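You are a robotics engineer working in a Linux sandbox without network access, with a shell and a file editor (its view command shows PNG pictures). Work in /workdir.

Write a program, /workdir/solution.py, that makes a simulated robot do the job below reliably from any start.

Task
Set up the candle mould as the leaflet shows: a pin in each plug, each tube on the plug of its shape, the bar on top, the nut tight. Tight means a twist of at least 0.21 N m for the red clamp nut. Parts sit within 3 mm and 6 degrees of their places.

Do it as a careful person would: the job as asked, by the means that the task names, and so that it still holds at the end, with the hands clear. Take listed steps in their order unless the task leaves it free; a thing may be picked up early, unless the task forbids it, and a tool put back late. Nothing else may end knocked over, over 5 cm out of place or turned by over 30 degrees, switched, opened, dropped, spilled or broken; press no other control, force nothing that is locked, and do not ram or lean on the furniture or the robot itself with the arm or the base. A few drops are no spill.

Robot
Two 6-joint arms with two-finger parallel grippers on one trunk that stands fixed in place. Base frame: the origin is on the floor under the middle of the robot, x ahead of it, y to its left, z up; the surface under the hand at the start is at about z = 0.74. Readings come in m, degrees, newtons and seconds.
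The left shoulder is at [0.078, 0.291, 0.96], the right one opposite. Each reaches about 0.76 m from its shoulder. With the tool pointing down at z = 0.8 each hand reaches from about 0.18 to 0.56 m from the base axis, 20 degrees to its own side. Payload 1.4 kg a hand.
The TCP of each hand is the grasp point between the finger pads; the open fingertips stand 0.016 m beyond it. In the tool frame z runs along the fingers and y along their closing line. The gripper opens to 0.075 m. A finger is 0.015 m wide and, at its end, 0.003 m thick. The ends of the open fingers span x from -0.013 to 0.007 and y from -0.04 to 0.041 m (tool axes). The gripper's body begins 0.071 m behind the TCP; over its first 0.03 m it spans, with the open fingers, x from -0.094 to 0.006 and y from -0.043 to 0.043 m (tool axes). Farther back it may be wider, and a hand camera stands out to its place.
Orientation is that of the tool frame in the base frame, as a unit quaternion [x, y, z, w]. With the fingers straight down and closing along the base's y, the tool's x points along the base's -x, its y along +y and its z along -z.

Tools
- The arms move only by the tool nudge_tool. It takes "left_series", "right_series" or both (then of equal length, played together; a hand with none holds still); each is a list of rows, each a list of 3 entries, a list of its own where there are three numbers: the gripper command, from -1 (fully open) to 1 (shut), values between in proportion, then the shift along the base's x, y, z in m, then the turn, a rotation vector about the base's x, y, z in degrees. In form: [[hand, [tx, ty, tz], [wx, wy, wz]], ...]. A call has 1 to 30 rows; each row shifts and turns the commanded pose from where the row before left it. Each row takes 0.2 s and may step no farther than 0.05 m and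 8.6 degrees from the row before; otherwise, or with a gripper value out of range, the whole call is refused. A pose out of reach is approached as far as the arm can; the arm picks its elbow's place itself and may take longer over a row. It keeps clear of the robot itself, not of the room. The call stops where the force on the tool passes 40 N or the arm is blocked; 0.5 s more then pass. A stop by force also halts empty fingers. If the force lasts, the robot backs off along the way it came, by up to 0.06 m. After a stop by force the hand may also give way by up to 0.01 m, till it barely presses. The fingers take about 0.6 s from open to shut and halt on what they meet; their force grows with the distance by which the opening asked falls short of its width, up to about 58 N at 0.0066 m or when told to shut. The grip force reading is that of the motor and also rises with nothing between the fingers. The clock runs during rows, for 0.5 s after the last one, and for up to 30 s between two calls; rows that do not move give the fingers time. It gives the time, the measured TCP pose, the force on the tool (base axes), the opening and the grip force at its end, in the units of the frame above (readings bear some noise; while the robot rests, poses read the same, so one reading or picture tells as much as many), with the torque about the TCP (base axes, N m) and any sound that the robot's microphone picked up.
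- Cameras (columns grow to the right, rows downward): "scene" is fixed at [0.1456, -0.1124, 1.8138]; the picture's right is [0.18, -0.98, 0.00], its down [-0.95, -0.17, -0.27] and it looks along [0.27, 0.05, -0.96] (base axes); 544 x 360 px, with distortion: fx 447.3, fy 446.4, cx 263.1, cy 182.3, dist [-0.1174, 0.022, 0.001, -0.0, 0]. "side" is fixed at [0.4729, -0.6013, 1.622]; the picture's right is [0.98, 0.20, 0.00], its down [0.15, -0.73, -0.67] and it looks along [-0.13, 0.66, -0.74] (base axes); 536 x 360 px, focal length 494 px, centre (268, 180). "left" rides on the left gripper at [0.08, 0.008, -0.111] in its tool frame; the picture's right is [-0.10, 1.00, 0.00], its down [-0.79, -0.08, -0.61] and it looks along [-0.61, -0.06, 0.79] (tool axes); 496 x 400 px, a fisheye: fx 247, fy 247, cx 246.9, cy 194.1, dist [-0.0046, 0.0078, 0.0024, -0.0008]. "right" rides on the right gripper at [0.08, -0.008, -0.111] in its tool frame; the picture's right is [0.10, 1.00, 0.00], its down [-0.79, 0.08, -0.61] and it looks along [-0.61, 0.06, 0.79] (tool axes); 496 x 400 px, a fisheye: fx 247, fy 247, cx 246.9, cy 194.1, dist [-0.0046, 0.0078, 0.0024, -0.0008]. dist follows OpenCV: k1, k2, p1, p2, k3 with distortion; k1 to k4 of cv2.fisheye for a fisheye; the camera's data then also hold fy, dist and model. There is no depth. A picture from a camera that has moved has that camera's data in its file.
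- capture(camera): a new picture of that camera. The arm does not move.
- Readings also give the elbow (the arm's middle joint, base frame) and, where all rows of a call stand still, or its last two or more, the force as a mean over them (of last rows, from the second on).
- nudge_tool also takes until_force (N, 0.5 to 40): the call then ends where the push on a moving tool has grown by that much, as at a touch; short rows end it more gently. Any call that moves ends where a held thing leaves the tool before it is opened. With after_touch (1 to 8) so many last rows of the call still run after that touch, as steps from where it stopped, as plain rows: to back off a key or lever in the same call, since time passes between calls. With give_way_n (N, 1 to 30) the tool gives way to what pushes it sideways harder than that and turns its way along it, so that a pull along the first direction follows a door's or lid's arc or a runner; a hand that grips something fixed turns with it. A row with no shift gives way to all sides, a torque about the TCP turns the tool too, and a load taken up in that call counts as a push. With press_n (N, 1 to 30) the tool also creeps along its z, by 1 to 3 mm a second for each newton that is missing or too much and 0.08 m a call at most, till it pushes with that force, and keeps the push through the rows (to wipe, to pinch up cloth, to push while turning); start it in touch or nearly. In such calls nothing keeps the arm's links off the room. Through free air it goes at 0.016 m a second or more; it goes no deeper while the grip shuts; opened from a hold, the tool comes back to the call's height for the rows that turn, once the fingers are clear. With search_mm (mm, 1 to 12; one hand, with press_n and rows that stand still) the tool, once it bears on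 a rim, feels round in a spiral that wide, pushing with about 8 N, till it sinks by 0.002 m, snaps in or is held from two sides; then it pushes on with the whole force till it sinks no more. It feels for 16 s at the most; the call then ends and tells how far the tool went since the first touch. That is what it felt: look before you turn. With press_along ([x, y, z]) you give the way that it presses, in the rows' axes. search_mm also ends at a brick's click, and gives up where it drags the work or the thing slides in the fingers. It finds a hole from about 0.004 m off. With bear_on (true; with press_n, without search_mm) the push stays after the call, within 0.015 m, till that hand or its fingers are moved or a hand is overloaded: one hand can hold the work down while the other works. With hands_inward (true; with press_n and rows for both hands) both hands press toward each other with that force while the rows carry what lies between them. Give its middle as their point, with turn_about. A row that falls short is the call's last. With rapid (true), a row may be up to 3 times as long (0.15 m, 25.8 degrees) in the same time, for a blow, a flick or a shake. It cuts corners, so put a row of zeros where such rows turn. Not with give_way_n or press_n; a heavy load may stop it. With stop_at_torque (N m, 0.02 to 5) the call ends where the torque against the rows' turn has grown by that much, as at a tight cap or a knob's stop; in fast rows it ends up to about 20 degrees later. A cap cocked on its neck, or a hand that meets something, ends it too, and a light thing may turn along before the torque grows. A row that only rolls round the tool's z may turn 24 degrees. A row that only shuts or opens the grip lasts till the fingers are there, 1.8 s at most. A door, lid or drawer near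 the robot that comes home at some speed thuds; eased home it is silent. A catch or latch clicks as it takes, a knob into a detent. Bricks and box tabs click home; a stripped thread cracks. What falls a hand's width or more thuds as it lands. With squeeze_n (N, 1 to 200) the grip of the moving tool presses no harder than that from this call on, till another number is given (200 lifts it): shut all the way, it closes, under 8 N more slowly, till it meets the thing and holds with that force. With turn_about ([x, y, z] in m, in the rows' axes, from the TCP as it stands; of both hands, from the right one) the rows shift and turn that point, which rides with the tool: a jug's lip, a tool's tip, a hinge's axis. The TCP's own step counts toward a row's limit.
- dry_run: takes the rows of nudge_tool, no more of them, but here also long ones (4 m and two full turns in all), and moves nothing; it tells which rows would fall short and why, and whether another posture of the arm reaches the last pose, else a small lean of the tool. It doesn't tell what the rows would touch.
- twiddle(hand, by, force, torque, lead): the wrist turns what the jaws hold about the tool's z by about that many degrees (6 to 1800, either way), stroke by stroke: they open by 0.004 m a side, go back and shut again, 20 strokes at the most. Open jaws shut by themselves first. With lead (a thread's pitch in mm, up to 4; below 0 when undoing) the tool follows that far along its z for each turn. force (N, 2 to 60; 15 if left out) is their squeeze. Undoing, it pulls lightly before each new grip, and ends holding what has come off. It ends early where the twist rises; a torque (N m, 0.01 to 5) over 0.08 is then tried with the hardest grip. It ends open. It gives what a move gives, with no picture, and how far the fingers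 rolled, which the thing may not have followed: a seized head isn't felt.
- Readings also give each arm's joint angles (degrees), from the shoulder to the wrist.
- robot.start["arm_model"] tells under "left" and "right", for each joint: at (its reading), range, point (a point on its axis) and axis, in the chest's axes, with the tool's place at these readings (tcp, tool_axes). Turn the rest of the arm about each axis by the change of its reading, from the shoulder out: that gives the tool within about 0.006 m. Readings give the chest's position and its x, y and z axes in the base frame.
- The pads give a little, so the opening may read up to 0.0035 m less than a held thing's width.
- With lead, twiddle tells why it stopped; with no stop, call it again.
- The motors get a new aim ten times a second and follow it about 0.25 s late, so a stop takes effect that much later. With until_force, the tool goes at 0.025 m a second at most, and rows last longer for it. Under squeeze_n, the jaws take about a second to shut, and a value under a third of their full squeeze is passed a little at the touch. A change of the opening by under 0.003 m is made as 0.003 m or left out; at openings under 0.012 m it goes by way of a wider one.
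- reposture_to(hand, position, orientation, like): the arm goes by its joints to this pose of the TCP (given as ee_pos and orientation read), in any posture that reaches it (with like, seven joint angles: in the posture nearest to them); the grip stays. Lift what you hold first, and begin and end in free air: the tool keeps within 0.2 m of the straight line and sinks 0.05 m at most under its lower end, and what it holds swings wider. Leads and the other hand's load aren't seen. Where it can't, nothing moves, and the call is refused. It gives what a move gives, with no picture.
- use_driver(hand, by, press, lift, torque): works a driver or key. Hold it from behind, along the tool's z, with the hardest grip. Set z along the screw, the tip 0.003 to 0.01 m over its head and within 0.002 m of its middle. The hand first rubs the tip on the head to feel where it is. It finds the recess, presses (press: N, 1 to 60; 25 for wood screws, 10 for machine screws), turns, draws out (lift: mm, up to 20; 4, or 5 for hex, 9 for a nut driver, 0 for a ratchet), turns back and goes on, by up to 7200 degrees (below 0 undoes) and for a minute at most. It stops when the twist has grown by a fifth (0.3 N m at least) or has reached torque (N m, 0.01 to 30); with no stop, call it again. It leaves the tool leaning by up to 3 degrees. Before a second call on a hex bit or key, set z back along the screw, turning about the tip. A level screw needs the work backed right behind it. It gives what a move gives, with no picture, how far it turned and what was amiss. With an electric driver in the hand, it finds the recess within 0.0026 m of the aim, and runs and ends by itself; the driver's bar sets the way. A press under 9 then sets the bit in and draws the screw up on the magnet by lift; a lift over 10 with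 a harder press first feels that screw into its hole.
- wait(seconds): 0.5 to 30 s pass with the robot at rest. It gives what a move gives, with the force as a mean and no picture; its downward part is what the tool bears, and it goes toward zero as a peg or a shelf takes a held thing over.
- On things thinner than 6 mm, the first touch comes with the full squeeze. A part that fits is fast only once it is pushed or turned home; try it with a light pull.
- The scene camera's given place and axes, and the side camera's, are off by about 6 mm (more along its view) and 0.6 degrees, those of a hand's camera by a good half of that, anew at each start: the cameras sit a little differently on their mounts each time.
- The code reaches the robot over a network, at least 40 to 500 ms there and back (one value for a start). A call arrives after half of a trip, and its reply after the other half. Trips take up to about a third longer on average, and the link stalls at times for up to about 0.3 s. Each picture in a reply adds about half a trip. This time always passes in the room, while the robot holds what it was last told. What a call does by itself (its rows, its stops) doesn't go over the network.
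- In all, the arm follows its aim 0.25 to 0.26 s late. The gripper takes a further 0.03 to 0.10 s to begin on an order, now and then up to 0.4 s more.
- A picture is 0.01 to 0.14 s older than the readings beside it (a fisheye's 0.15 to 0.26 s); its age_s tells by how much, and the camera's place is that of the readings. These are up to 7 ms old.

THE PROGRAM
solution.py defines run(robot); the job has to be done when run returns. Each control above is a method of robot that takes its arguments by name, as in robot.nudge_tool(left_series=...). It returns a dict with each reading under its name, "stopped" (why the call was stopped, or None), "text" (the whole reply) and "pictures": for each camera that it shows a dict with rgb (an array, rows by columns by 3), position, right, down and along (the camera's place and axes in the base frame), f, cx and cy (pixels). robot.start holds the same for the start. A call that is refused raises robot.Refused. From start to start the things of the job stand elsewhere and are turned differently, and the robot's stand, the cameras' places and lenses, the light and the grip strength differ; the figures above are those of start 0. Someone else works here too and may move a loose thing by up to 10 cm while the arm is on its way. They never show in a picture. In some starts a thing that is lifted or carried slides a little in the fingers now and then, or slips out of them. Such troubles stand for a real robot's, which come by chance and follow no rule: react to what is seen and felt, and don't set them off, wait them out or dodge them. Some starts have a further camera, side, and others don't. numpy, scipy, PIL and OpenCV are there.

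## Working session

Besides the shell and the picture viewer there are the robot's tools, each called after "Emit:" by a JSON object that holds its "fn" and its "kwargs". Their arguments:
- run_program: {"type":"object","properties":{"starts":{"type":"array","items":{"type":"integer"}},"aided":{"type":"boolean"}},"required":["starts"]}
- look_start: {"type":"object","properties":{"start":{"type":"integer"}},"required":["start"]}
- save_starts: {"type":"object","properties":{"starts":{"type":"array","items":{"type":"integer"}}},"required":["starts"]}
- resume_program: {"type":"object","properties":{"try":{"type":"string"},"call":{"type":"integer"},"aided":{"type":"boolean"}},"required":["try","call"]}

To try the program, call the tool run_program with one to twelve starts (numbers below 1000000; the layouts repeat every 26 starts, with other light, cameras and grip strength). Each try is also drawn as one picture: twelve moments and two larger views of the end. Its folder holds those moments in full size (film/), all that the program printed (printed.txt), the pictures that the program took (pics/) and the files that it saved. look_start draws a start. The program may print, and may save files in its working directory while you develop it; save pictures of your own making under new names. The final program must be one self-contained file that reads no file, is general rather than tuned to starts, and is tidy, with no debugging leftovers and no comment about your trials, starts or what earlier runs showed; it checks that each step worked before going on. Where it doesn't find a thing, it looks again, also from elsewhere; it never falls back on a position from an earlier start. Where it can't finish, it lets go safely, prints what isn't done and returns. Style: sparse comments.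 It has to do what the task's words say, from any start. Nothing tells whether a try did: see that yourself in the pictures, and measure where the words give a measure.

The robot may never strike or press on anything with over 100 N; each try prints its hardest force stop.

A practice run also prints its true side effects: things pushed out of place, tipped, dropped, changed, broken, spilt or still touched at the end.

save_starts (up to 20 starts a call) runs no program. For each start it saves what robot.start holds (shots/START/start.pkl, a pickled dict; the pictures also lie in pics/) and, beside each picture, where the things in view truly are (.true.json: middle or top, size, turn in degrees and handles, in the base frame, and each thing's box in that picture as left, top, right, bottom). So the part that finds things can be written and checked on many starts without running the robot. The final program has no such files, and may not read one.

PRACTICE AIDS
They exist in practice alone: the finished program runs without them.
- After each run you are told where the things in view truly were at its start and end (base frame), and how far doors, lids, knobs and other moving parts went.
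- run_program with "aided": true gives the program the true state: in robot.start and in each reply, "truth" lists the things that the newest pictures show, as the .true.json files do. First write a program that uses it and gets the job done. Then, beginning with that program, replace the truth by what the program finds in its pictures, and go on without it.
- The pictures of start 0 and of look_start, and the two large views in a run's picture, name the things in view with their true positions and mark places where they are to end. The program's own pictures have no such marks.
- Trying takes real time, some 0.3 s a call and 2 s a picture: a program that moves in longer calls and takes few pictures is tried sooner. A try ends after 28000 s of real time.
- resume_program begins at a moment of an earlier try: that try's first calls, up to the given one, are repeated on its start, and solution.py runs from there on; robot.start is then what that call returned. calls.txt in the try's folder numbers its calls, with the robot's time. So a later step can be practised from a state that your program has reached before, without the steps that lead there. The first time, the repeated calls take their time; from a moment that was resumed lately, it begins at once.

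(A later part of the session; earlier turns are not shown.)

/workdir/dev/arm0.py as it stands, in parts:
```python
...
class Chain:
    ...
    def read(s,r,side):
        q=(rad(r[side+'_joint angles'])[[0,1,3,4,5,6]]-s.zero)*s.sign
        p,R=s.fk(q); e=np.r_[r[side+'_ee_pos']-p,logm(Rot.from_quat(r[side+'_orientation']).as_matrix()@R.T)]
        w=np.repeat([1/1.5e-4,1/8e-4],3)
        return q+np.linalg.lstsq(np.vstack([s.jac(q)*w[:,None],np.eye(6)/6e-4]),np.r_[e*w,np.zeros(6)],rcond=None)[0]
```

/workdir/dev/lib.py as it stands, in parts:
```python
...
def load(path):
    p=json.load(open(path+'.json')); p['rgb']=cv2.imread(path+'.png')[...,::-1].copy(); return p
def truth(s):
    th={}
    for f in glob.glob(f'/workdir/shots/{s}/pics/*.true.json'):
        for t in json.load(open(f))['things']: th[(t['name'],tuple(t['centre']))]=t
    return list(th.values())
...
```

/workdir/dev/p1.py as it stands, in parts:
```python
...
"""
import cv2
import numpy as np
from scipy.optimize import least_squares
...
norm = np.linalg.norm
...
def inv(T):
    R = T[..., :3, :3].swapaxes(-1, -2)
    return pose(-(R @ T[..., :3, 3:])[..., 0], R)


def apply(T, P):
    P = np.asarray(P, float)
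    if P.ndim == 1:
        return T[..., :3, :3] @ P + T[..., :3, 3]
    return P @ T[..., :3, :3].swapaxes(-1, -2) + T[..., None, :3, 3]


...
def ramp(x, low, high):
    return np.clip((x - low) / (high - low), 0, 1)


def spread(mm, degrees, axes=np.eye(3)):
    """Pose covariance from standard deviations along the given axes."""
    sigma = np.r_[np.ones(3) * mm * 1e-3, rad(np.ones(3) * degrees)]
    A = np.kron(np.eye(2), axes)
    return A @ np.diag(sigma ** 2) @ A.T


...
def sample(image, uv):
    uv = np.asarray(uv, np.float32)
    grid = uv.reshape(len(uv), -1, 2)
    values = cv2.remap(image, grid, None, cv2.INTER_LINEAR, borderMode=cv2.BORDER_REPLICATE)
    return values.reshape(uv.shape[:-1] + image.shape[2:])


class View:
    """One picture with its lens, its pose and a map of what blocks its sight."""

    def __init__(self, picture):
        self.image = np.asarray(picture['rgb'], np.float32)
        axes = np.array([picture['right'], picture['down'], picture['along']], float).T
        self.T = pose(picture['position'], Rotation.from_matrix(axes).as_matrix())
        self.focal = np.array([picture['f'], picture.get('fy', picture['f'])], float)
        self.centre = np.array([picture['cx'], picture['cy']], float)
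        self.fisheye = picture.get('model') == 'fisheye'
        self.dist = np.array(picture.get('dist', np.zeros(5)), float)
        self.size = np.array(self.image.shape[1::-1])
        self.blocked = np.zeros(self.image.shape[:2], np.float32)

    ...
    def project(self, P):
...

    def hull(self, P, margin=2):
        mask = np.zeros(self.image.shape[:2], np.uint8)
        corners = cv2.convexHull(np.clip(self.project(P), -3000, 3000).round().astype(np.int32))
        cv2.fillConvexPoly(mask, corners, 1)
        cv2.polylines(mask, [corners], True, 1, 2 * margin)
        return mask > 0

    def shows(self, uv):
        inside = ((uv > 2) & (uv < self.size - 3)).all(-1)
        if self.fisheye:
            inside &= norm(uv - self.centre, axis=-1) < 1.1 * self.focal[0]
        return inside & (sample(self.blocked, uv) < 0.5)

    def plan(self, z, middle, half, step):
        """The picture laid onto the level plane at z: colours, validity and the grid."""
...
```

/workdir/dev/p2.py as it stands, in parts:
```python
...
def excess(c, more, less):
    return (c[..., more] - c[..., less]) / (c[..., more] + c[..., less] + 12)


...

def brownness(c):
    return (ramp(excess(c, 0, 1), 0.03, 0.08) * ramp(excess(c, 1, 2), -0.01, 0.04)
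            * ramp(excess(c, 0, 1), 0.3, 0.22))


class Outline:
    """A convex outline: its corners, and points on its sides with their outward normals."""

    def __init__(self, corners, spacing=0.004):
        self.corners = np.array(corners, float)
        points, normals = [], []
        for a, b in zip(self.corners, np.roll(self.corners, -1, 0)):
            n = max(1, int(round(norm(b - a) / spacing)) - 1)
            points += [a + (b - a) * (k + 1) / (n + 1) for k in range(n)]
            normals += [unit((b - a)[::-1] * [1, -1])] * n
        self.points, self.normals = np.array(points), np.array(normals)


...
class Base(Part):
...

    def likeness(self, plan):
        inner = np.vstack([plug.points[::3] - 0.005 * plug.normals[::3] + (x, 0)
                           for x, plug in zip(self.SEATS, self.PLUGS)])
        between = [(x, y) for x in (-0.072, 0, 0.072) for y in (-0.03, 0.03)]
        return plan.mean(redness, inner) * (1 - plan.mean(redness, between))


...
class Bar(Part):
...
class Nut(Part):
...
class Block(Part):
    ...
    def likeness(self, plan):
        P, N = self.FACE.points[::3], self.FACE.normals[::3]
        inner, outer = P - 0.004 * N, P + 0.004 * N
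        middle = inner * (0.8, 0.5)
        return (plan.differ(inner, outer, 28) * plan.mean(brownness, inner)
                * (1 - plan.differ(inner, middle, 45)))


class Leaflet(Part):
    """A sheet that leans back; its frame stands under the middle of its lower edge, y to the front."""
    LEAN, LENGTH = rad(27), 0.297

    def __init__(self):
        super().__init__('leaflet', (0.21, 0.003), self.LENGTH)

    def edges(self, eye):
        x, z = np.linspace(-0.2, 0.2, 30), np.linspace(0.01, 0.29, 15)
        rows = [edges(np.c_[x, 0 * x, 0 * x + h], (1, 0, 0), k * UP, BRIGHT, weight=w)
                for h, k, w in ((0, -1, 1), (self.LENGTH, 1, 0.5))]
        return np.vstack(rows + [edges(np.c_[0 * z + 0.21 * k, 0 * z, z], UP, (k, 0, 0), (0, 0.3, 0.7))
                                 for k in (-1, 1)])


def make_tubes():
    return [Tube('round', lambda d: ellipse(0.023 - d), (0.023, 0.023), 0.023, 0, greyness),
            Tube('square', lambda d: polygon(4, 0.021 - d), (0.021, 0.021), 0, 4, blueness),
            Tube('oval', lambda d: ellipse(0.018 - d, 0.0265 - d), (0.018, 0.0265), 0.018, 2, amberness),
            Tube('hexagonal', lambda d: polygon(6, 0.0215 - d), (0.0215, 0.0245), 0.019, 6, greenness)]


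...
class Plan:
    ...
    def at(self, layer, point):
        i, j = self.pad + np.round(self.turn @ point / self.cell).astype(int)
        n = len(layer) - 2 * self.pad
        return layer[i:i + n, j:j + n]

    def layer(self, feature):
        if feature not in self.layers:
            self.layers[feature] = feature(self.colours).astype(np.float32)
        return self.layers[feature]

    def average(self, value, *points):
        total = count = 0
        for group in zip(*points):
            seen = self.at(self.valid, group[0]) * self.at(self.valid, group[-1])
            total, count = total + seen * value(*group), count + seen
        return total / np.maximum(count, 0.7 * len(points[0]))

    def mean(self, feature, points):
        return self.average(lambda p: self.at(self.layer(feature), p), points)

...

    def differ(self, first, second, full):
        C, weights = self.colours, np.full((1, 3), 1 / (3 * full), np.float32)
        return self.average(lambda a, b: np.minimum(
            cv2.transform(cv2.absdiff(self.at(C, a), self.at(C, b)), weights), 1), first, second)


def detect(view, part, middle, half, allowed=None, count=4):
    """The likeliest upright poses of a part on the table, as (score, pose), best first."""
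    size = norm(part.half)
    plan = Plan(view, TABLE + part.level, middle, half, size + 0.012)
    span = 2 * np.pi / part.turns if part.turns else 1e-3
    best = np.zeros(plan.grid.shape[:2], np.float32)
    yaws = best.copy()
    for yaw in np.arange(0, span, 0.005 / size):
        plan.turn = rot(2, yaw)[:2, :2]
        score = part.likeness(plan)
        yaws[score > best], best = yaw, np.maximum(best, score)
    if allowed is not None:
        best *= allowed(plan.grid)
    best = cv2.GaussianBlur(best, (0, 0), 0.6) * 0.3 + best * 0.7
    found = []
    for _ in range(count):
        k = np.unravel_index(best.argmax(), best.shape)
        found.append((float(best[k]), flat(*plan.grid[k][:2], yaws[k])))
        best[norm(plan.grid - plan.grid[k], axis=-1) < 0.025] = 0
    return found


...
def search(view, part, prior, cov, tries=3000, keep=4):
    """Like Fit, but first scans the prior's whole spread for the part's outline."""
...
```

```bash
cd /workdir/dev; cat > /tmp/x.py <<'E'
import sys; sys.path.insert(0,'/workdir/dev')
from arm0 import *
import pickle
np.set_printoptions(precision=2,suppress=True,linewidth=200)
log=pickle.load(open('/workdir/runs/005_start0/log.pkl','rb'))
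print(len(log),type(log[0]),[type(a) for a in log[0]] , [a for a in log[1][:2]])
E
python3 /tmp/x.py | cut -c1-600; cat a1.py; python3 a1.py | head -70 | cut -c1-200
```

```text
232 <class 'tuple'> [<class 'list'>, <class 'dict'>, <class 'dict'>] [[[-1, [np.float64(0.022049999999999997), np.float64(-0.0001166666666666677), np.float64(-0.013299999999999998)], [0, 0, 0]], [-1, [np.float64(0.022049999999999997), np.float64(-0.0001166666666666677), np.float64(-0.013299999999999998)], [0, 0, 0]], [-1, [np.float64(0.022049999999999997), np.float64(-0.0001166666666666677), np.float64(-0.013299999999999998)], [0, 0, 0]], [-1, [np.float64(0.022049999999999997), np.float64(-0.0001166666666666677), np.float64(-0.013299999999999998)], [0, 0, 0]], [-1, [np.float64(0.02204999999999
import pickle,sys; from kin import *
np.set_printoptions(precision=2,suppress=True,linewidth=200)
log=pickle.load(open('../runs/005_start0/log.pkl','rb'))
s=log[0][2]; K=Kin(s,'left')
p=np.array(s['left_ee_pos']); R=Rot.from_quat(s['left_orientation']).as_matrix()
out=[]
for i,(rows,k,r) in enumerate(log):
    for g,t,w in rows: p=p+t; R=rv(np.radians(w))@R
    q=np.radians(r['left_joint angles'])[[0,1,3,4,5,6]]
    pm=np.array(r['left_ee_pos']); Rm=Rot.from_quat(r['left_orientation']).as_matrix()
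    a,B,J=K.fk(q,True)
    qc=K.ik(p,R,q); qm=fuse(K,r,"left")
    tau=J.T@np.r_[r['left_ft_force'],r['left_wrist_torque']]
    out.append(np.r_[np.degrees(qc),np.degrees(qm),tau])
    if 0: print(i,r['time'],'fkerr',(a-pm)*1e3,'e',(pm-p)*1e3,'qe',np.degrees(qm-qc),'tau',tau)
np.save('/tmp/id.npy',out)
```

```bash
cd /workdir/dev; cat > /tmp/x.py <<'E'
import numpy as np,pickle
np.set_printoptions(precision=2,suppress=True,linewidth=200)
log=pickle.load(open('/workdir/runs/005_start0/log.pkl','rb')); D=np.load('/tmp/id.npy')
for i in list(range(1,42)):
    rows,k,r=log[i]; d=np.sum([t for g,t,w in rows],0)*1e3 if rows else 0
    print(i,r['time'],len(rows),k,d,'dq',D[i,6:12]-D[i-1,6:12],'lag',D[i,:6]-D[i,6:12],'F',np.array(r['left_ft_force']))
print(log[3][2]['text'])
E
python3 /tmp/x.py | cut -c1-900
```

```text
1 2.0 6 {} [132.3  -0.7 -79.8] dq [ -7.76  28.11 -22.37  -5.98   0.08  -7.62] lag [-0.19  1.07 -1.21  0.44 -0.08 -0.34] F [-7.2  2.2 -1.6]
2 3.9 5 {} [0. 0. 0.] dq [-0.03 -0.   -0.   -0.08 -0.03 -0.01] lag [-0.17  1.07 -1.21  0.52 -0.05 -0.33] F [-6.2  2.4 -2.4]
3 6.8 10 {} [0. 0. 0.] dq [-0.04  0.03 -0.07 -0.    0.02  0.03] lag [-0.13  1.04 -1.14  0.52 -0.07 -0.36] F [-6.2  1.1 -1.2]
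4 8.0 1 {} [2. 0. 0.] dq [-0.11  0.7  -0.95  0.18  0.   -0.21] lag [-0.11  0.87 -1.06  0.69 -0.07 -0.24] F [-4.9  1.8 -1.6]
5 9.1 1 {} [2. 0. 0.] dq [-0.08  0.44 -0.76  0.37 -0.01 -0.09] lag [-0.12  0.95 -1.19  0.68 -0.06 -0.23] F [-6.2  1.3 -1.9]
6 10.2 1 {} [2. 0. 0.] dq [ 0.01  0.6  -1.26  0.54  0.01  0.01] lag [-0.21  0.89 -0.83  0.5  -0.07 -0.33] F [-6.1  1.7 -1.5]
7 11.4 1 {} [2. 0. 0.] dq [-0.01  0.42 -0.79  0.39  0.   -0.  ] lag [-0.29  1.01 -0.96  0.49 -0.08 -0.41] F [-6.1  1.4 -1.8]
8 12.5 1 {} [2. 0. 0.] dq [-0.15  0.65 -1.1   0.54 -0.02 -0.12] lag [-0.22  0.92 -0.79  0.33 -0.05 -0.37] F [-5.5  0.8 -1.5]
9 13.7 1 {} [2. 0. 0.] dq [-0.06  0.56 -0.77  0.2   0.01 -0.09] lag [-0.25  0.92 -0.97  0.53 -0.07 -0.37] F [-8.7  2.4 -1.8]
10 14.8 1 {} [2. 0. 0.] dq [-0.04  0.36 -0.62  0.22 -0.01 -0.01] lag [-0.29  1.13 -1.33  0.71 -0.05 -0.44] F [-4.4  2.  -1.1]
11 15.8 1 {} [2. 0. 0.] dq [-0.09  0.67 -1.16  0.47  0.04 -0.1 ] lag [-0.29  1.04 -1.17  0.66 -0.09 -0.42] F [-4.5  1.7 -1.3]
12 16.9 1 {} [-2.  0.  0.] dq [-0.01  0.02 -0.09  0.02  0.   -0.  ] lag [-0.19  0.44 -0.08  0.22 -0.09 -0.34] F [-2.8  0.2 -0.9]
13 18.0 1 {} [-2.  0.  0.] dq [ 0.   -0.01  0.46 -0.12 -0.    0.  ] lag [-0.11 -0.12  0.43 -0.06 -0.09 -0.26] F [ 2.2 -0.3  0.9]
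14 19.2 1 {} [-2.  0.  0.] dq [ 0.06 -0.    0.81 -0.08  0.01  0.03] lag [-0.09 -0.67  0.57 -0.37 -0.1  -0.2 ] F [ 7.  -2.4  0.7]
15 20.4 1 {} [-2.  0.  0.] dq [-0.02 -0.25  1.09 -0.31 -0.05 -0.01] lag [ 0.02 -0.98  0.42 -0.44 -0.06 -0.1 ] F [ 7.6 -3.   0.7]
16 21.5 1 {} [-2.  0.  0.] dq [ 0.19 -0.62  0.98 -0.49  0.02  0.09] lag [-0.08 -0.9   0.36 -0.32 -0.07 -0.1 ] F [ 6.6 -2.4  1.8]
17 22.6 1 {} [-2.  0.  0.] dq [-0.02 -0.54  0.92 -0.34 -0.02 -0.  ] lag [ 0.03 -0.9   0.35 -0.35 -0.06 -0.01] F [ 6.1 -1.7  1.6]
18 23.7 1 {} [-2.  0.  0.] dq [ 0.01 -0.72  1.29 -0.59  0.02 -0.  ] lag [ 0.1  -0.7  -0.06 -0.12 -0.08  0.07] F [ 5.9 -1.2  0.9]
19 24.8 1 {} [-2.  0.  0.] dq [ 0.09 -0.48  0.64 -0.17 -0.02 -0.01] lag [ 0.1  -0.75  0.17 -0.29 -0.06  0.17] F [ 7.9 -1.9  1.7]
20 25.9 1 {} [-2.  0.  0.] dq [ 0.04 -0.57  0.91 -0.37  0.03  0.01] lag [ 0.16 -0.69  0.12 -0.26 -0.08  0.25] F [ 5.  -1.2  0.6]
21 27.0 1 {} [-2.  0.  0.] dq [-0.   -0.46  0.84 -0.29 -0.01  0.  ] lag [ 0.25 -0.74  0.12 -0.31 -0.07  0.34] F [ 4.9 -0.6  0.7]
22 28.1 1 {} [-2.  0.  0.] dq [ 0.04 -0.44  0.72 -0.33 -0.02  0.02] lag [ 0.29 -0.8   0.23 -0.3  -0.05  0.41] F [ 4.7 -2.1  1.3]
23 29.2 1 {} [-2.  0.  0.] dq [ 0.15 -0.65  1.02 -0.43  0.02  0.12] lag [ 0.24 -0.65  0.03 -0.18 -0.08  0.38] F [ 5.9 -1.7  1.5]
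24 30.4 1 {} [-2.  0.  0.] dq [ 0.03 -0.32  0.52 -0.17 -0.    0.07] lag [ 0.29 -0.82  0.31 -0.32 -0.07  0.4 ] F [ 4.5 -1.8  1.4]
25 31.4 1 {} [-2.  0.  0.] dq [ 0.17 -0.58  1.09 -0.42 -0.01  0.13] lag [ 0.22 -0.73  0.01 -0.21 -0.06  0.37] F [ 5.2 -1.   1.6]
26 32.5 1 {} [-2.  0.  0.] dq [ 0.07 -0.38  0.58 -0.23 -0.02  0.1 ] lag [ 0.24 -0.84  0.21 -0.27 -0.04  0.36] F [ 4.8 -0.4  1. ]
27 33.7 1 {} [-2.  0.  0.] dq [ 0.05 -0.51  0.72 -0.3  -0.02  0.02] lag [ 0.28 -0.81  0.27 -0.27 -0.02  0.44] F [ 7.  -2.   1.5]
28 34.8 1 {} [2. 0. 0.] dq [-0.02  0.02  0.11  0.03  0.02 -0.01] lag [ 0.2  -0.35 -0.61 -0.01 -0.04  0.36] F [ 0.4  1.3 -1.2]
29 35.9 1 {} [2. 0. 0.] dq [-0.01 -0.01 -0.19 -0.   -0.01 -0.01] lag [ 0.12  0.14 -1.21  0.29 -0.04  0.27] F [-2.6  0.8 -1. ]
30 37.0 1 {} [2. 0. 0.] dq [ 0.    0.04 -1.23  0.22  0.03  0.  ] lag [ 0.03  0.59 -0.76  0.38 -0.07  0.17] F [-7.1  3.2 -2.8]
31 38.1 1 {} [2. 0. 0.] dq [-0.06  0.19 -0.91  0.38 -0.   -0.02] lag [-0.    0.88 -0.65  0.31 -0.07  0.1 ] F [-5.5  2.3 -1. ]
32 39.3 1 {} [2. 0. 0.] dq [-0.07  0.45 -0.46  0.03 -0.01 -0.03] lag [-0.02  0.93 -1.01  0.59 -0.06  0.04] F [-5.4  2.2 -0.2]
33 40.4 1 {} [2. 0. 0.] dq [-0.02  0.58 -0.82  0.35 -0.    0.03] lag [-0.09  0.86 -1.01  0.56 -0.05 -0.09] F [-5.   1.2 -1.6]
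34 41.5 1 {} [2. 0. 0.] dq [-0.08  0.54 -1.07  0.33  0.02 -0.03] lag [-0.1   0.82 -0.78  0.56 -0.07 -0.15] F [-4.9  1.4 -0.6]
35 42.6 1 {} [2. 0. 0.] dq [-0.04  0.55 -0.85  0.46 -0.01  0.03] lag [-0.15  0.79 -0.78  0.44 -0.06 -0.26] F [-5.9  0.9 -2.1]
36 43.7 1 {} [0. 2. 0.] dq [-0.11  0.01  0.01  0.    0.   -0.1 ] lag [-0.29  0.6  -0.49  0.32 -0.06 -0.41] F [-7.1  2.  -1.9]
37 44.8 1 {} [0. 2. 0.] dq [-0.33  0.01 -0.05 -0.05  0.01 -0.27] lag [-0.2   0.41 -0.13  0.26 -0.08 -0.38] F [-1.4  0.  -0.3]
38 45.9 1 {} [0. 2. 0.] dq [-0.15  0.   -0.04  0.08 -0.02 -0.22] lag [-0.3   0.23  0.2   0.07 -0.06 -0.41] F [-0.2 -0.7 -0.8]
39 47.0 1 {} [0. 2. 0.] dq [-0.34 -0.02  0.02 -0.07  0.02 -0.32] lag [-0.21  0.07  0.46  0.03 -0.08 -0.34] F [ 0.3 -0.6  1.2]
40 48.1 1 {} [0. 2. 0.] dq [-0.23  0.02  0.18 -0.02 -0.   -0.21] lag [-0.22 -0.12  0.57 -0.07 -0.08 -0.38] F [ 2.7 -2.3  0.4]
41 49.2 1 {} [0. 2. 0.] dq [-0.25 -0.02  0.38  0.07  0.01 -0.28] lag [-0.23 -0.27  0.47 -0.24 -0.09 -0.34] F [-1.5 -0.7 -0.6]
time: 6.8
left_ee_pos: [0.4278, 0.1498, 0.9222]
left_orientation: [-0.001, 1.0, -0.006, 0.006]
left_ft_force: [-6.2, 1.1, -1.2]
left_mean force: [-5.34, 1.5, -1.54]
left_wrist_torque: [0.01, -0.04, 0.03]
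left_finger_gap: 0.075
left_grip_force: 0.0
left_joint angles: [19.9, 38.0, 0.0, 66.8, 74.3, 89.6, 20.0]
left_elbow: [0.2319, 0.2379, 1.168]
right_ee_pos: [0.281, -0.4391, 1.0057]
right_orientation: [0.002, 1.0, -0.003, 0.005]
right_ft_force: [0.4, 0.0, 0.3]
right_mean force: [0.13, -0.01, -0.05]
right_wrist_torque: [0.0, -0.04, 0.02]
right_finger_gap: 0.075
right_grip_force: 0.1
right_joint angles: [-27.7, 5.6, 0.0, 92.8, 81.0, 90.1, -27.5]
right_elbow: [0.1, -0.3209, 1.2231]
left joints allow a turn about the tool's z of: [140.0, -100.0]
chest position: [0.0001, 0.0, 0.9599]
chest axes: [[1.0, 0.0, 0.0], [0.0, 1.0, 0.0], [0.0, 0.0, 1.0]]
```

View /workdir/runs/006_start4/film.png

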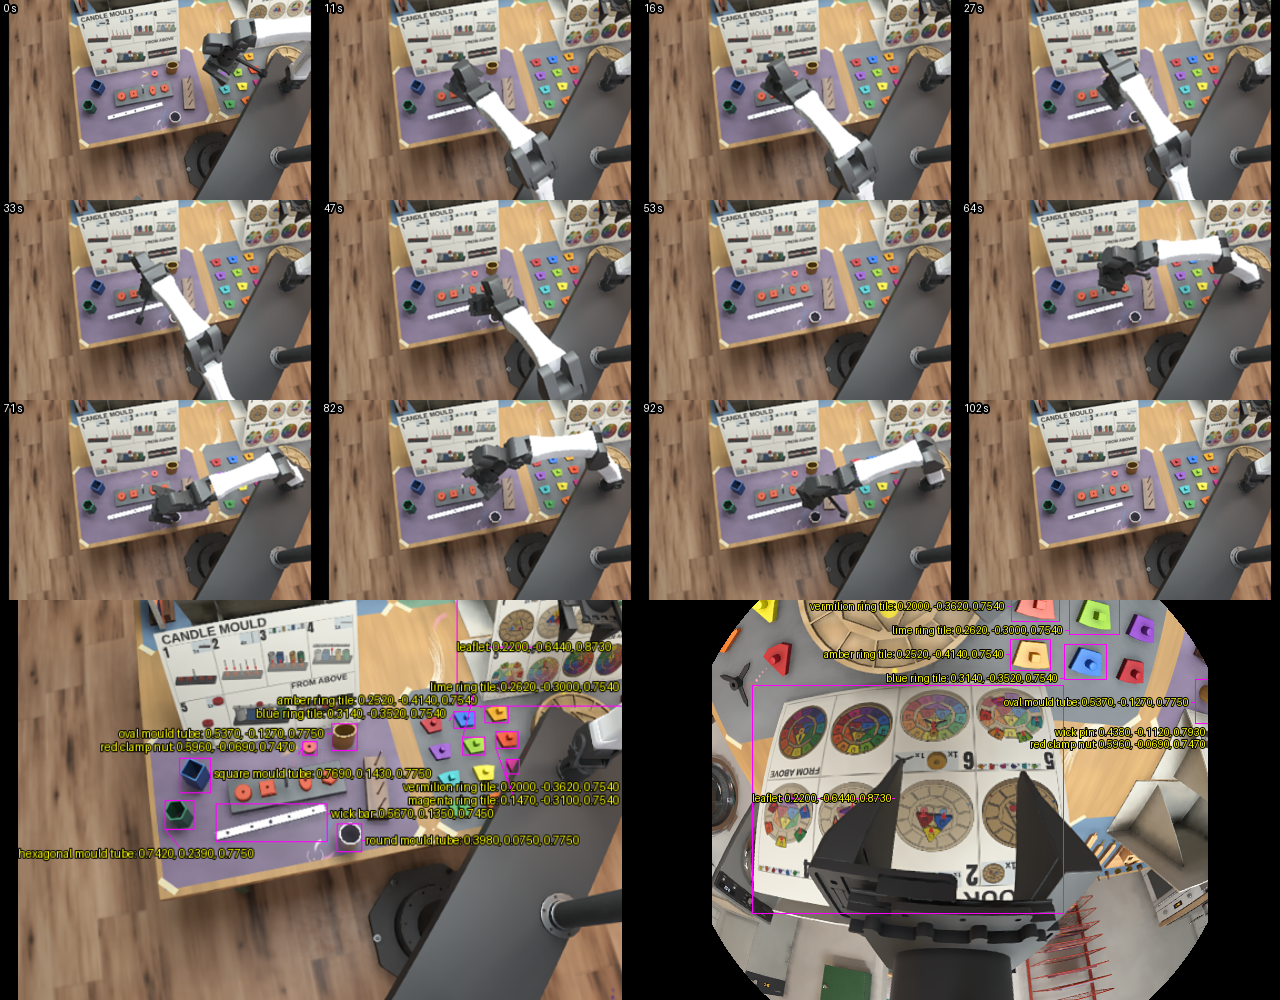

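```bash
cd /workdir/dev; cat > /tmp/x.py <<'E'
import sys; sys.path.insert(0,'/workdir/dev')
from lib import *
for s in range(26):
    S=pickle.load(open(f'/workdir/shots/{s}/start.pkl','rb'))
    print(s,S['left_ee_pos'],S['right_ee_pos'],list(S['pictures'])[3:],[(t['name'][:18],t['centre'],t.get('size')) for t in truth(s) if 'leafl' in t['name'] or 'box' in t['name']])
print({k:v for k,v in S['pictures']['left'].items() if k!='rgb'})
E
python3 /tmp/x.py; ls ../runs/006_start4
```

```text
0 [0.2977, 0.1507, 0.9998] [0.2808, -0.4392, 1.0057] ['side'] []
1 [0.3194, 0.0948, 0.9638] [0.2472, -0.481, 0.9948] ['side'] []
2 [0.3258, 0.2242, 0.9642] [0.2793, -0.4422, 0.9627] ['side'] []
3 [0.2575, 0.0965, 0.9985] [0.2475, -0.4802, 1.0057] ['side'] []
4 [0.261, 0.4637, 0.9622] [0.3063, -0.1324, 0.9643] ['side'] []
5 [0.2946, 0.1603, 1.0213] [0.2818, -0.4344, 1.0063] ['side'] []
6 [0.304, 0.1347, 0.9647] [0.305, -0.1324, 1.0059] ['side'] []
7 [0.3088, 0.1312, 0.9645] [0.2664, -0.4619, 0.9624] ['side'] []
8 [0.26, 0.4704, 0.9909] [0.2667, -0.4562, 0.9948] ['side'] []
9 [0.3496, 0.2263, 0.9644] [0.3027, -0.1373, 1.0069] ['side'] []
10 [0.2624, 0.4607, 1.0203] [0.2645, -0.4656, 0.9833] ['side'] []
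11 [0.3432, 0.193, 0.9645] [0.3083, -0.1251, 1.0039] ['side'] [('leaflet', [0.685, 0.034, 0.873], [0.42, 0.193, 0.265])]
12 [0.3698, 0.2361, 0.9644] [0.2921, -0.414, 0.9611] ['side'] []
13 [0.3426, 0.195, 0.9644] [0.2825, -0.4301, 0.961] ['side'] []
14 [0.2604, 0.4658, 0.9631] [0.2662, -0.4585, 0.9636] ['side'] []
15 [0.3025, 0.1382, 0.9644] [0.2565, -0.4701, 0.9624] ['side'] []
16 [0.2628, 0.4659, 0.9919] [0.2659, -0.4626, 0.9621] ['side'] []
17 [0.3021, 0.1417, 0.9643] [0.2758, -0.4447, 0.963] ['side'] []
18 [0.3006, 0.33, 1.0259] [0.3085, -0.3801, 0.9633] ['side'] []
19 [0.2619, 0.4655, 0.9627] [0.2643, -0.4586, 1.0102] ['side'] []
20 [0.2767, 0.4398, 0.9626] [0.2457, -0.4825, 1.008] ['side'] []
21 [0.2597, 0.0809, 0.9942] [0.2543, -0.4709, 0.9637] ['side'] []
22 [0.256, 0.4673, 1.0053] [0.2672, -0.4546, 0.9628] ['side'] []
23 [0.3127, 0.1199, 0.9934] [0.2543, -0.4744, 1.0103] ['side'] []
24 [0.3273, 0.2677, 0.9636] [0.2876, -0.4235, 0.9617] ['side'] []
25 [0.2644, 0.4655, 1.0065] [0.3178, -0.0998, 0.965] ['side'] [('leaflet', [0.68, -0.055, 0.873], [0.42, 0.193, 0.265])]
{'position': array([0.185, 0.471, 1.117]), 'right': array([0.095, 0.996, 0.011]), 'down': array([ 0.786, -0.082,  0.613]), 'along': array([ 0.611, -0.049, -0.79 ]), 'f': 247.0, 'cx': 246.9, 'cy': 194.1, 'fy': 247.0, 'dist': array([-0.005,  0.008,  0.002, -0.001]), 'model': 'fisheye', 'age_s': 0.235}
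calls.txt
film
film.png
log.pkl
pics
printed.txt
solution.py
```

```bash
cd /workdir/dev; python3 armcal3.py; python3 - <<'E'
import re
s=open('p1.py').read()
s=s.replace('''    def __init__(self, picture):
        self.image = np.asarray(picture['rgb'], np.float32)
''','''    def __init__(self, picture, gains=1.0):
        self.image = (np.asarray(picture['rgb']) * gains).astype(np.float32)
''')
s=s.replace('''    def hull(self, P, margin=2):
        mask = np.zeros(self.image.shape[:2], np.uint8)
        corners = cv2.convexHull(np.clip(self.project(P), -3000, 3000).round().astype(np.int32))
        cv2.fillConvexPoly(mask, corners, 1)
        cv2.polylines(mask, [corners], True, 1, 2 * margin)
        return mask > 0
''','''    def without(self, shells, margin=2):
        """A copy in which the convex hulls of these point sets block the sight."""
        view = copy.copy(self)
        view.blocked = self.blocked.copy()
        for P in shells:
            if ((P - self.eye) @ self.T[:3, 2]).min() > 0:
                corners = cv2.convexHull(np.clip(self.project(P), -3000, 3000).round().astype(np.int32))
                cv2.fillConvexPoly(view.blocked, corners, 1)
                cv2.polylines(view.blocked, [corners], True, 1, 2 * margin)
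        return view
''')
s=s.replace("import cv2\n","import copy\n\nimport cv2\n")
open('p1.py','w').write(s)
s=open('p2.py').read()
a=s.index('def brownness'); b=s.index('class Outline')
s=s[:a]+'''def warmth(c):
    return excess(c, 1, 2)


def brownness(c):
    return ramp(excess(c, 0, 1), 0.02, 0.05) * ramp(np.abs(warmth(c) - 0.075), 0.1, 0.05)


'''+s[b:]
a=s.index("        P, N = self.FACE.points[::3], self.FACE.normals[::3]"); b=s.index('class Leaflet')
s=s[:a]+'''        P, N = self.FACE.points[::2], self.FACE.normals[::2]
        inner, outer, ends = P - 0.004 * N, P + 0.005 * N, np.abs(N[:, 0]) > 0.5
        return (np.minimum(*(plan.differ(warmth, inner[k], outer[k], 0.07) for k in (ends, ~ends)))
                * plan.mean(brownness, inner))


'''+s[b:]
a=s.index("    def differ("); b=s.index('def detect')
s=s[:a]+'''    def differ(self, feature, first, second, full):
        F = self.layer(feature)
        return self.average(lambda a, b: np.minimum(np.abs(self.at(F, a) - self.at(F, b)) / full, 1), first, second)


'''+s[b:]
s=s.replace('''    def likeness(self, plan):
        inner = np.vstack([plug''','''    def gains(self, view):
        """The colour gains that make the grey plate look grey."""
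        spots = [(x, y, self.PLATE) for x in (-0.125, -0.072, -0.015, 0.015, 0.072, 0.125) for y in (-0.033, 0.033)]
        uv = view.project(apply(self.T, spots))
        colours = sample(view.image, uv[view.shows(uv)] if view.shows(uv).any() else uv) + 1
        return np.clip(np.median(colours.mean(1, keepdims=True) / colours, 0), 0.85, 1.18)

    def likeness(self, plan):
        inner = np.vstack([plug''')
open('p2.py','w').write(s)
E
cat > t1.py <<'E'
from lib import *
from multiprocessing import Pool
cv2.setNumThreads(1)
def one(s):
    pic=load(f'../shots/{s}/pics/000_scene'); v=View(pic); th=truth(s); out=[]; t0=time.time()
    b=Base(); b.T=detect(v,b,(.52,.05),.22,count=1)[0][1]; v=View(pic,b.gains(v))
    def allowed(P):
        L=apply(inv(b.T),P); return ((np.abs(L[...,0])>.14)|(np.abs(L[...,1])>.045))&(L[...,1]>-.17)
    for part,n in zip(make_tubes()+[Bar(),Nut(),Block()],['round','square','oval','hexagonal','wick bar','nut','wick pin']):
        c=[t['centre'] for t in th if n in t['name'] and 'block' not in t['name']]; c=np.mean(c,0) if c else None
        f=detect(v,part,b.T[:2,3],.42,allowed)
        d=[np.linalg.norm(T[:2,3]-c[:2]) for _,T in f] if c is not None else [0,1,1,1]
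        q=[sc*.5+.5*search(v,part,T,spread([3,3,.5],[.2,.2,4]),600,2).quality for sc,T in f]
        good=[sc for sc,e in zip(q,d) if e<.025]; bad=[sc for sc,e in zip(q,d) if e>=.025]
        out.append('%s %.2f/%.2f%s'%(n[-3:],max(good+[0]),max(bad),'!' if max(good+[0])<max(bad) else ' '))
    return f'{s:2d} '+' '.join(out)+' %.0fs'%(time.time()-t0)
with Pool(2) as p:
    for r in p.imap(one,range(26)): print(r)
E
python3 t1.py
```

```text
0 left 18 chi 3.0 off [ 0.1  3.1 -4.   2.2 -0.2  5.2] mount [7.1 1.2 5.4] [-0.5  0.   0. ] rms tgt [1.8 0.6 0.3] [0.39 0.16 0.15]
      sag [ 0.   -0.13  0.28  0.32  0.82 -0.34] play [-0.22 -0.04  0.02  0.01 -0.02 -0.07] gsign [ 0.22 -0.16 -0.1 ]
0 right 18 chi 1.36 off [-0.7  0.3 -0.1  0.5 -0.8  1.2] mount [-0.1 -3.1  4.3] [-0.5 -0.1  0.1] rms tgt [0.8 0.8 0.7] [0.47 0.14 0.11]
      sag [-0.    0.    0.11  0.23  1.42  0.14] play [-0.15 -0.05 -0.04 -0.01 -0.05 -0.03] gsign [0.05 0.   0.08]
3 left 17 chi 2.33 off [-1.  -1.3  2.2 -2.6 -2.1  3.3] mount [ 0.3 -2.5 -1. ] [-1.3 -0.4  0.1] rms tgt [0.9 0.9 1. ] [0.44 0.32 0.24]
      sag [-0.    0.07 -0.12 -0.01  0.47  0.1 ] play [-0.2  -0.03 -0.04 -0.08 -0.03  0.02] gsign [-0.17  0.08 -0.07]
3 right 18 chi 1.38 off [-0.3 -0.4 -0.5 -0.  -0.3  1.4] mount [ 1.7  0.6 -2. ] [ 0.1 -0.5  0. ] rms tgt [0.6 0.5 0.7] [0.36 0.18 0.12]
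      sag [ 0.    0.07  0.14  0.26  0.97 -0.14] play [-0.15 -0.05 -0.02  0.01 -0.03 -0.02] gsign [-0.    0.02  0.04]
4 left 18 chi 1.41 off [-0.3 -0.6  1.6 -2.  -1.2 -1.4] mount [ 5.5 -3.7 -0.2] [-0.  -0.3  0. ] rms tgt [0.5 0.3 0.6] [0.33 0.21 0.13]
      sag [-0.    0.04 -0.14  0.62  0.74  0.16] play [-0.18 -0.08 -0.05 -0.03 -0.08 -0.09] gsign [-0.13  0.06 -0.01]
4 right 17 chi 1.33 off [-0.3 -0.1 -0.8 -1.7 -0.6  0.4] mount [ 5.2 -0.1 -3.4] [ 0.2 -0.5  0. ] rms tgt [0.7 0.6 0.8] [0.81 0.14 0.14]
      sag [-0.    0.03  0.19  0.09  0.75  0.02] play [-0.13 -0.04 -0.04 -0.03 -0.12 -0.04] gsign [-0.14 -0.01  0.02]
 0 und 0.64/0.48  are 0.32/0.32! val 0.77/0.50  nal 0.00/0.27! bar 0.89/0.60  nut 0.84/0.57  pin 0.91/0.41  7s
 1 und 0.89/0.49  are 0.76/0.39  val 0.58/0.24  nal 0.87/0.31  bar 0.76/0.55  nut 0.84/0.49  pin 0.88/0.36  7s
 2 und 0.77/0.45  are 0.58/0.25  val 0.66/0.20  nal 0.42/0.28  bar 0.92/0.54  nut 0.85/0.59  pin 0.93/0.54  7s
 3 und 0.81/0.47  are 0.72/0.30  val 0.60/0.21  nal 0.68/0.37  bar 0.91/0.56  nut 0.77/0.50  pin 0.90/0.43  7s
 4 und 0.85/0.47  are 0.77/0.35  val 0.67/0.33  nal 0.76/0.29  bar 0.93/0.57  nut 0.80/0.44  pin 0.85/0.33  7s
 5 und 0.79/0.43  are 0.60/0.28  val 0.40/0.22  nal 0.58/0.37  bar 0.96/0.59  nut 0.77/0.54  pin 0.92/0.45  7s
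 6 und 0.85/0.69  are 0.77/0.36  val 0.54/0.28  nal 0.86/0.36  bar 0.93/0.56  nut 0.00/0.71! pin 0.71/0.37  7s
 7 und 0.86/0.49  are 0.72/0.32  val 0.00/0.26! nal 0.85/0.37  bar 0.66/0.57  nut 0.84/0.58  pin 0.85/0.39  7s
 8 und 0.84/0.50  are 0.71/0.36  val 0.74/0.22  nal 0.81/0.30  bar 0.91/0.57  nut 0.82/0.47  pin 0.91/0.50  7s
 9 und 0.90/0.38  are 0.73/0.23  val 0.80/0.20  nal 0.32/0.27  bar 0.95/0.56  nut 0.86/0.62  pin 0.87/0.34  7s
10 und 0.81/0.49  are 0.64/0.36  val 0.69/0.28  nal 0.76/0.27  bar 0.95/0.57  nut 0.84/0.59  pin 0.91/0.58  7s
11 und 0.92/0.63  are 0.00/0.31! val 0.69/0.24  nal 0.73/0.41  bar 0.72/0.57  nut 0.85/0.62  pin 0.81/0.39  7s
12 und 0.64/0.43  are 0.63/0.23  val 0.00/0.21! nal 0.44/0.24  bar 0.94/0.57  nut 0.78/0.59  pin 0.83/0.34  7s
13 und 0.87/0.65  are 0.23/0.34! val 0.65/0.32  nal 0.83/0.39  bar 0.95/0.59  nut 0.92/0.69  pin 0.89/0.38  7s
14 und 0.83/0.51  are 0.73/0.39  val 0.73/0.24  nal 0.84/0.29  bar 0.91/0.55  nut 0.80/0.51  pin 0.87/0.38  7s
15 und 0.50/0.49  are 0.72/0.32  val 0.77/0.30  nal 0.00/0.34! bar 0.88/0.53  nut 0.00/0.58! pin 0.84/0.38  7s
16 und 0.81/0.48  are 0.68/0.37  val 0.67/0.22  nal 0.79/0.36  bar 0.92/0.57  nut 0.85/0.51  pin 0.90/0.26  7s
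17 und 0.86/0.67  are 0.31/0.35! val 0.66/0.28  nal 0.81/0.42  bar 0.67/0.44  nut 0.91/0.70  pin 0.89/0.44  7s
18 und 0.76/0.46  are 0.74/0.32  val 0.74/0.28  nal 0.81/0.28  bar 0.93/0.58  nut 0.90/0.73  pin 0.95/0.38  7s
19 und 0.79/0.43  are 0.79/0.37  val 0.74/0.36  nal 0.83/0.30  bar 0.92/0.55  nut 0.79/0.52  pin 0.83/0.36  7s
20 und 0.83/0.50  are 0.68/0.37  val 0.62/0.41  nal 0.79/0.30  bar 0.91/0.59  nut 0.83/0.51  pin 0.82/0.44  7s
21 und 0.83/0.50  are 0.41/0.43! val 0.70/0.33  nal 0.85/0.33  bar 0.00/0.35! nut 0.68/0.56  pin 0.00/0.38! 7s
22 und 0.77/0.59  are 0.71/0.32  val 0.71/0.25  nal 0.72/0.35  bar 0.93/0.56  nut 0.79/0.60  pin 0.79/0.26  7s
23 und 0.81/0.45  are 0.00/0.32! val 0.75/0.25  nal 0.00/0.36! bar 0.96/0.63  nut 0.79/0.59  pin 0.83/0.37  7s
24 und 0.78/0.46  are 0.25/0.39! val 0.75/0.25  nal 0.78/0.31  bar 0.93/0.57  nut 0.80/0.55  pin 0.93/0.34  7s
25 und 0.82/0.58  are 0.00/0.32! val 0.71/0.30  nal 0.79/0.40  bar 0.88/0.57  nut 0.89/0.69  pin 0.82/0.39  7s
```

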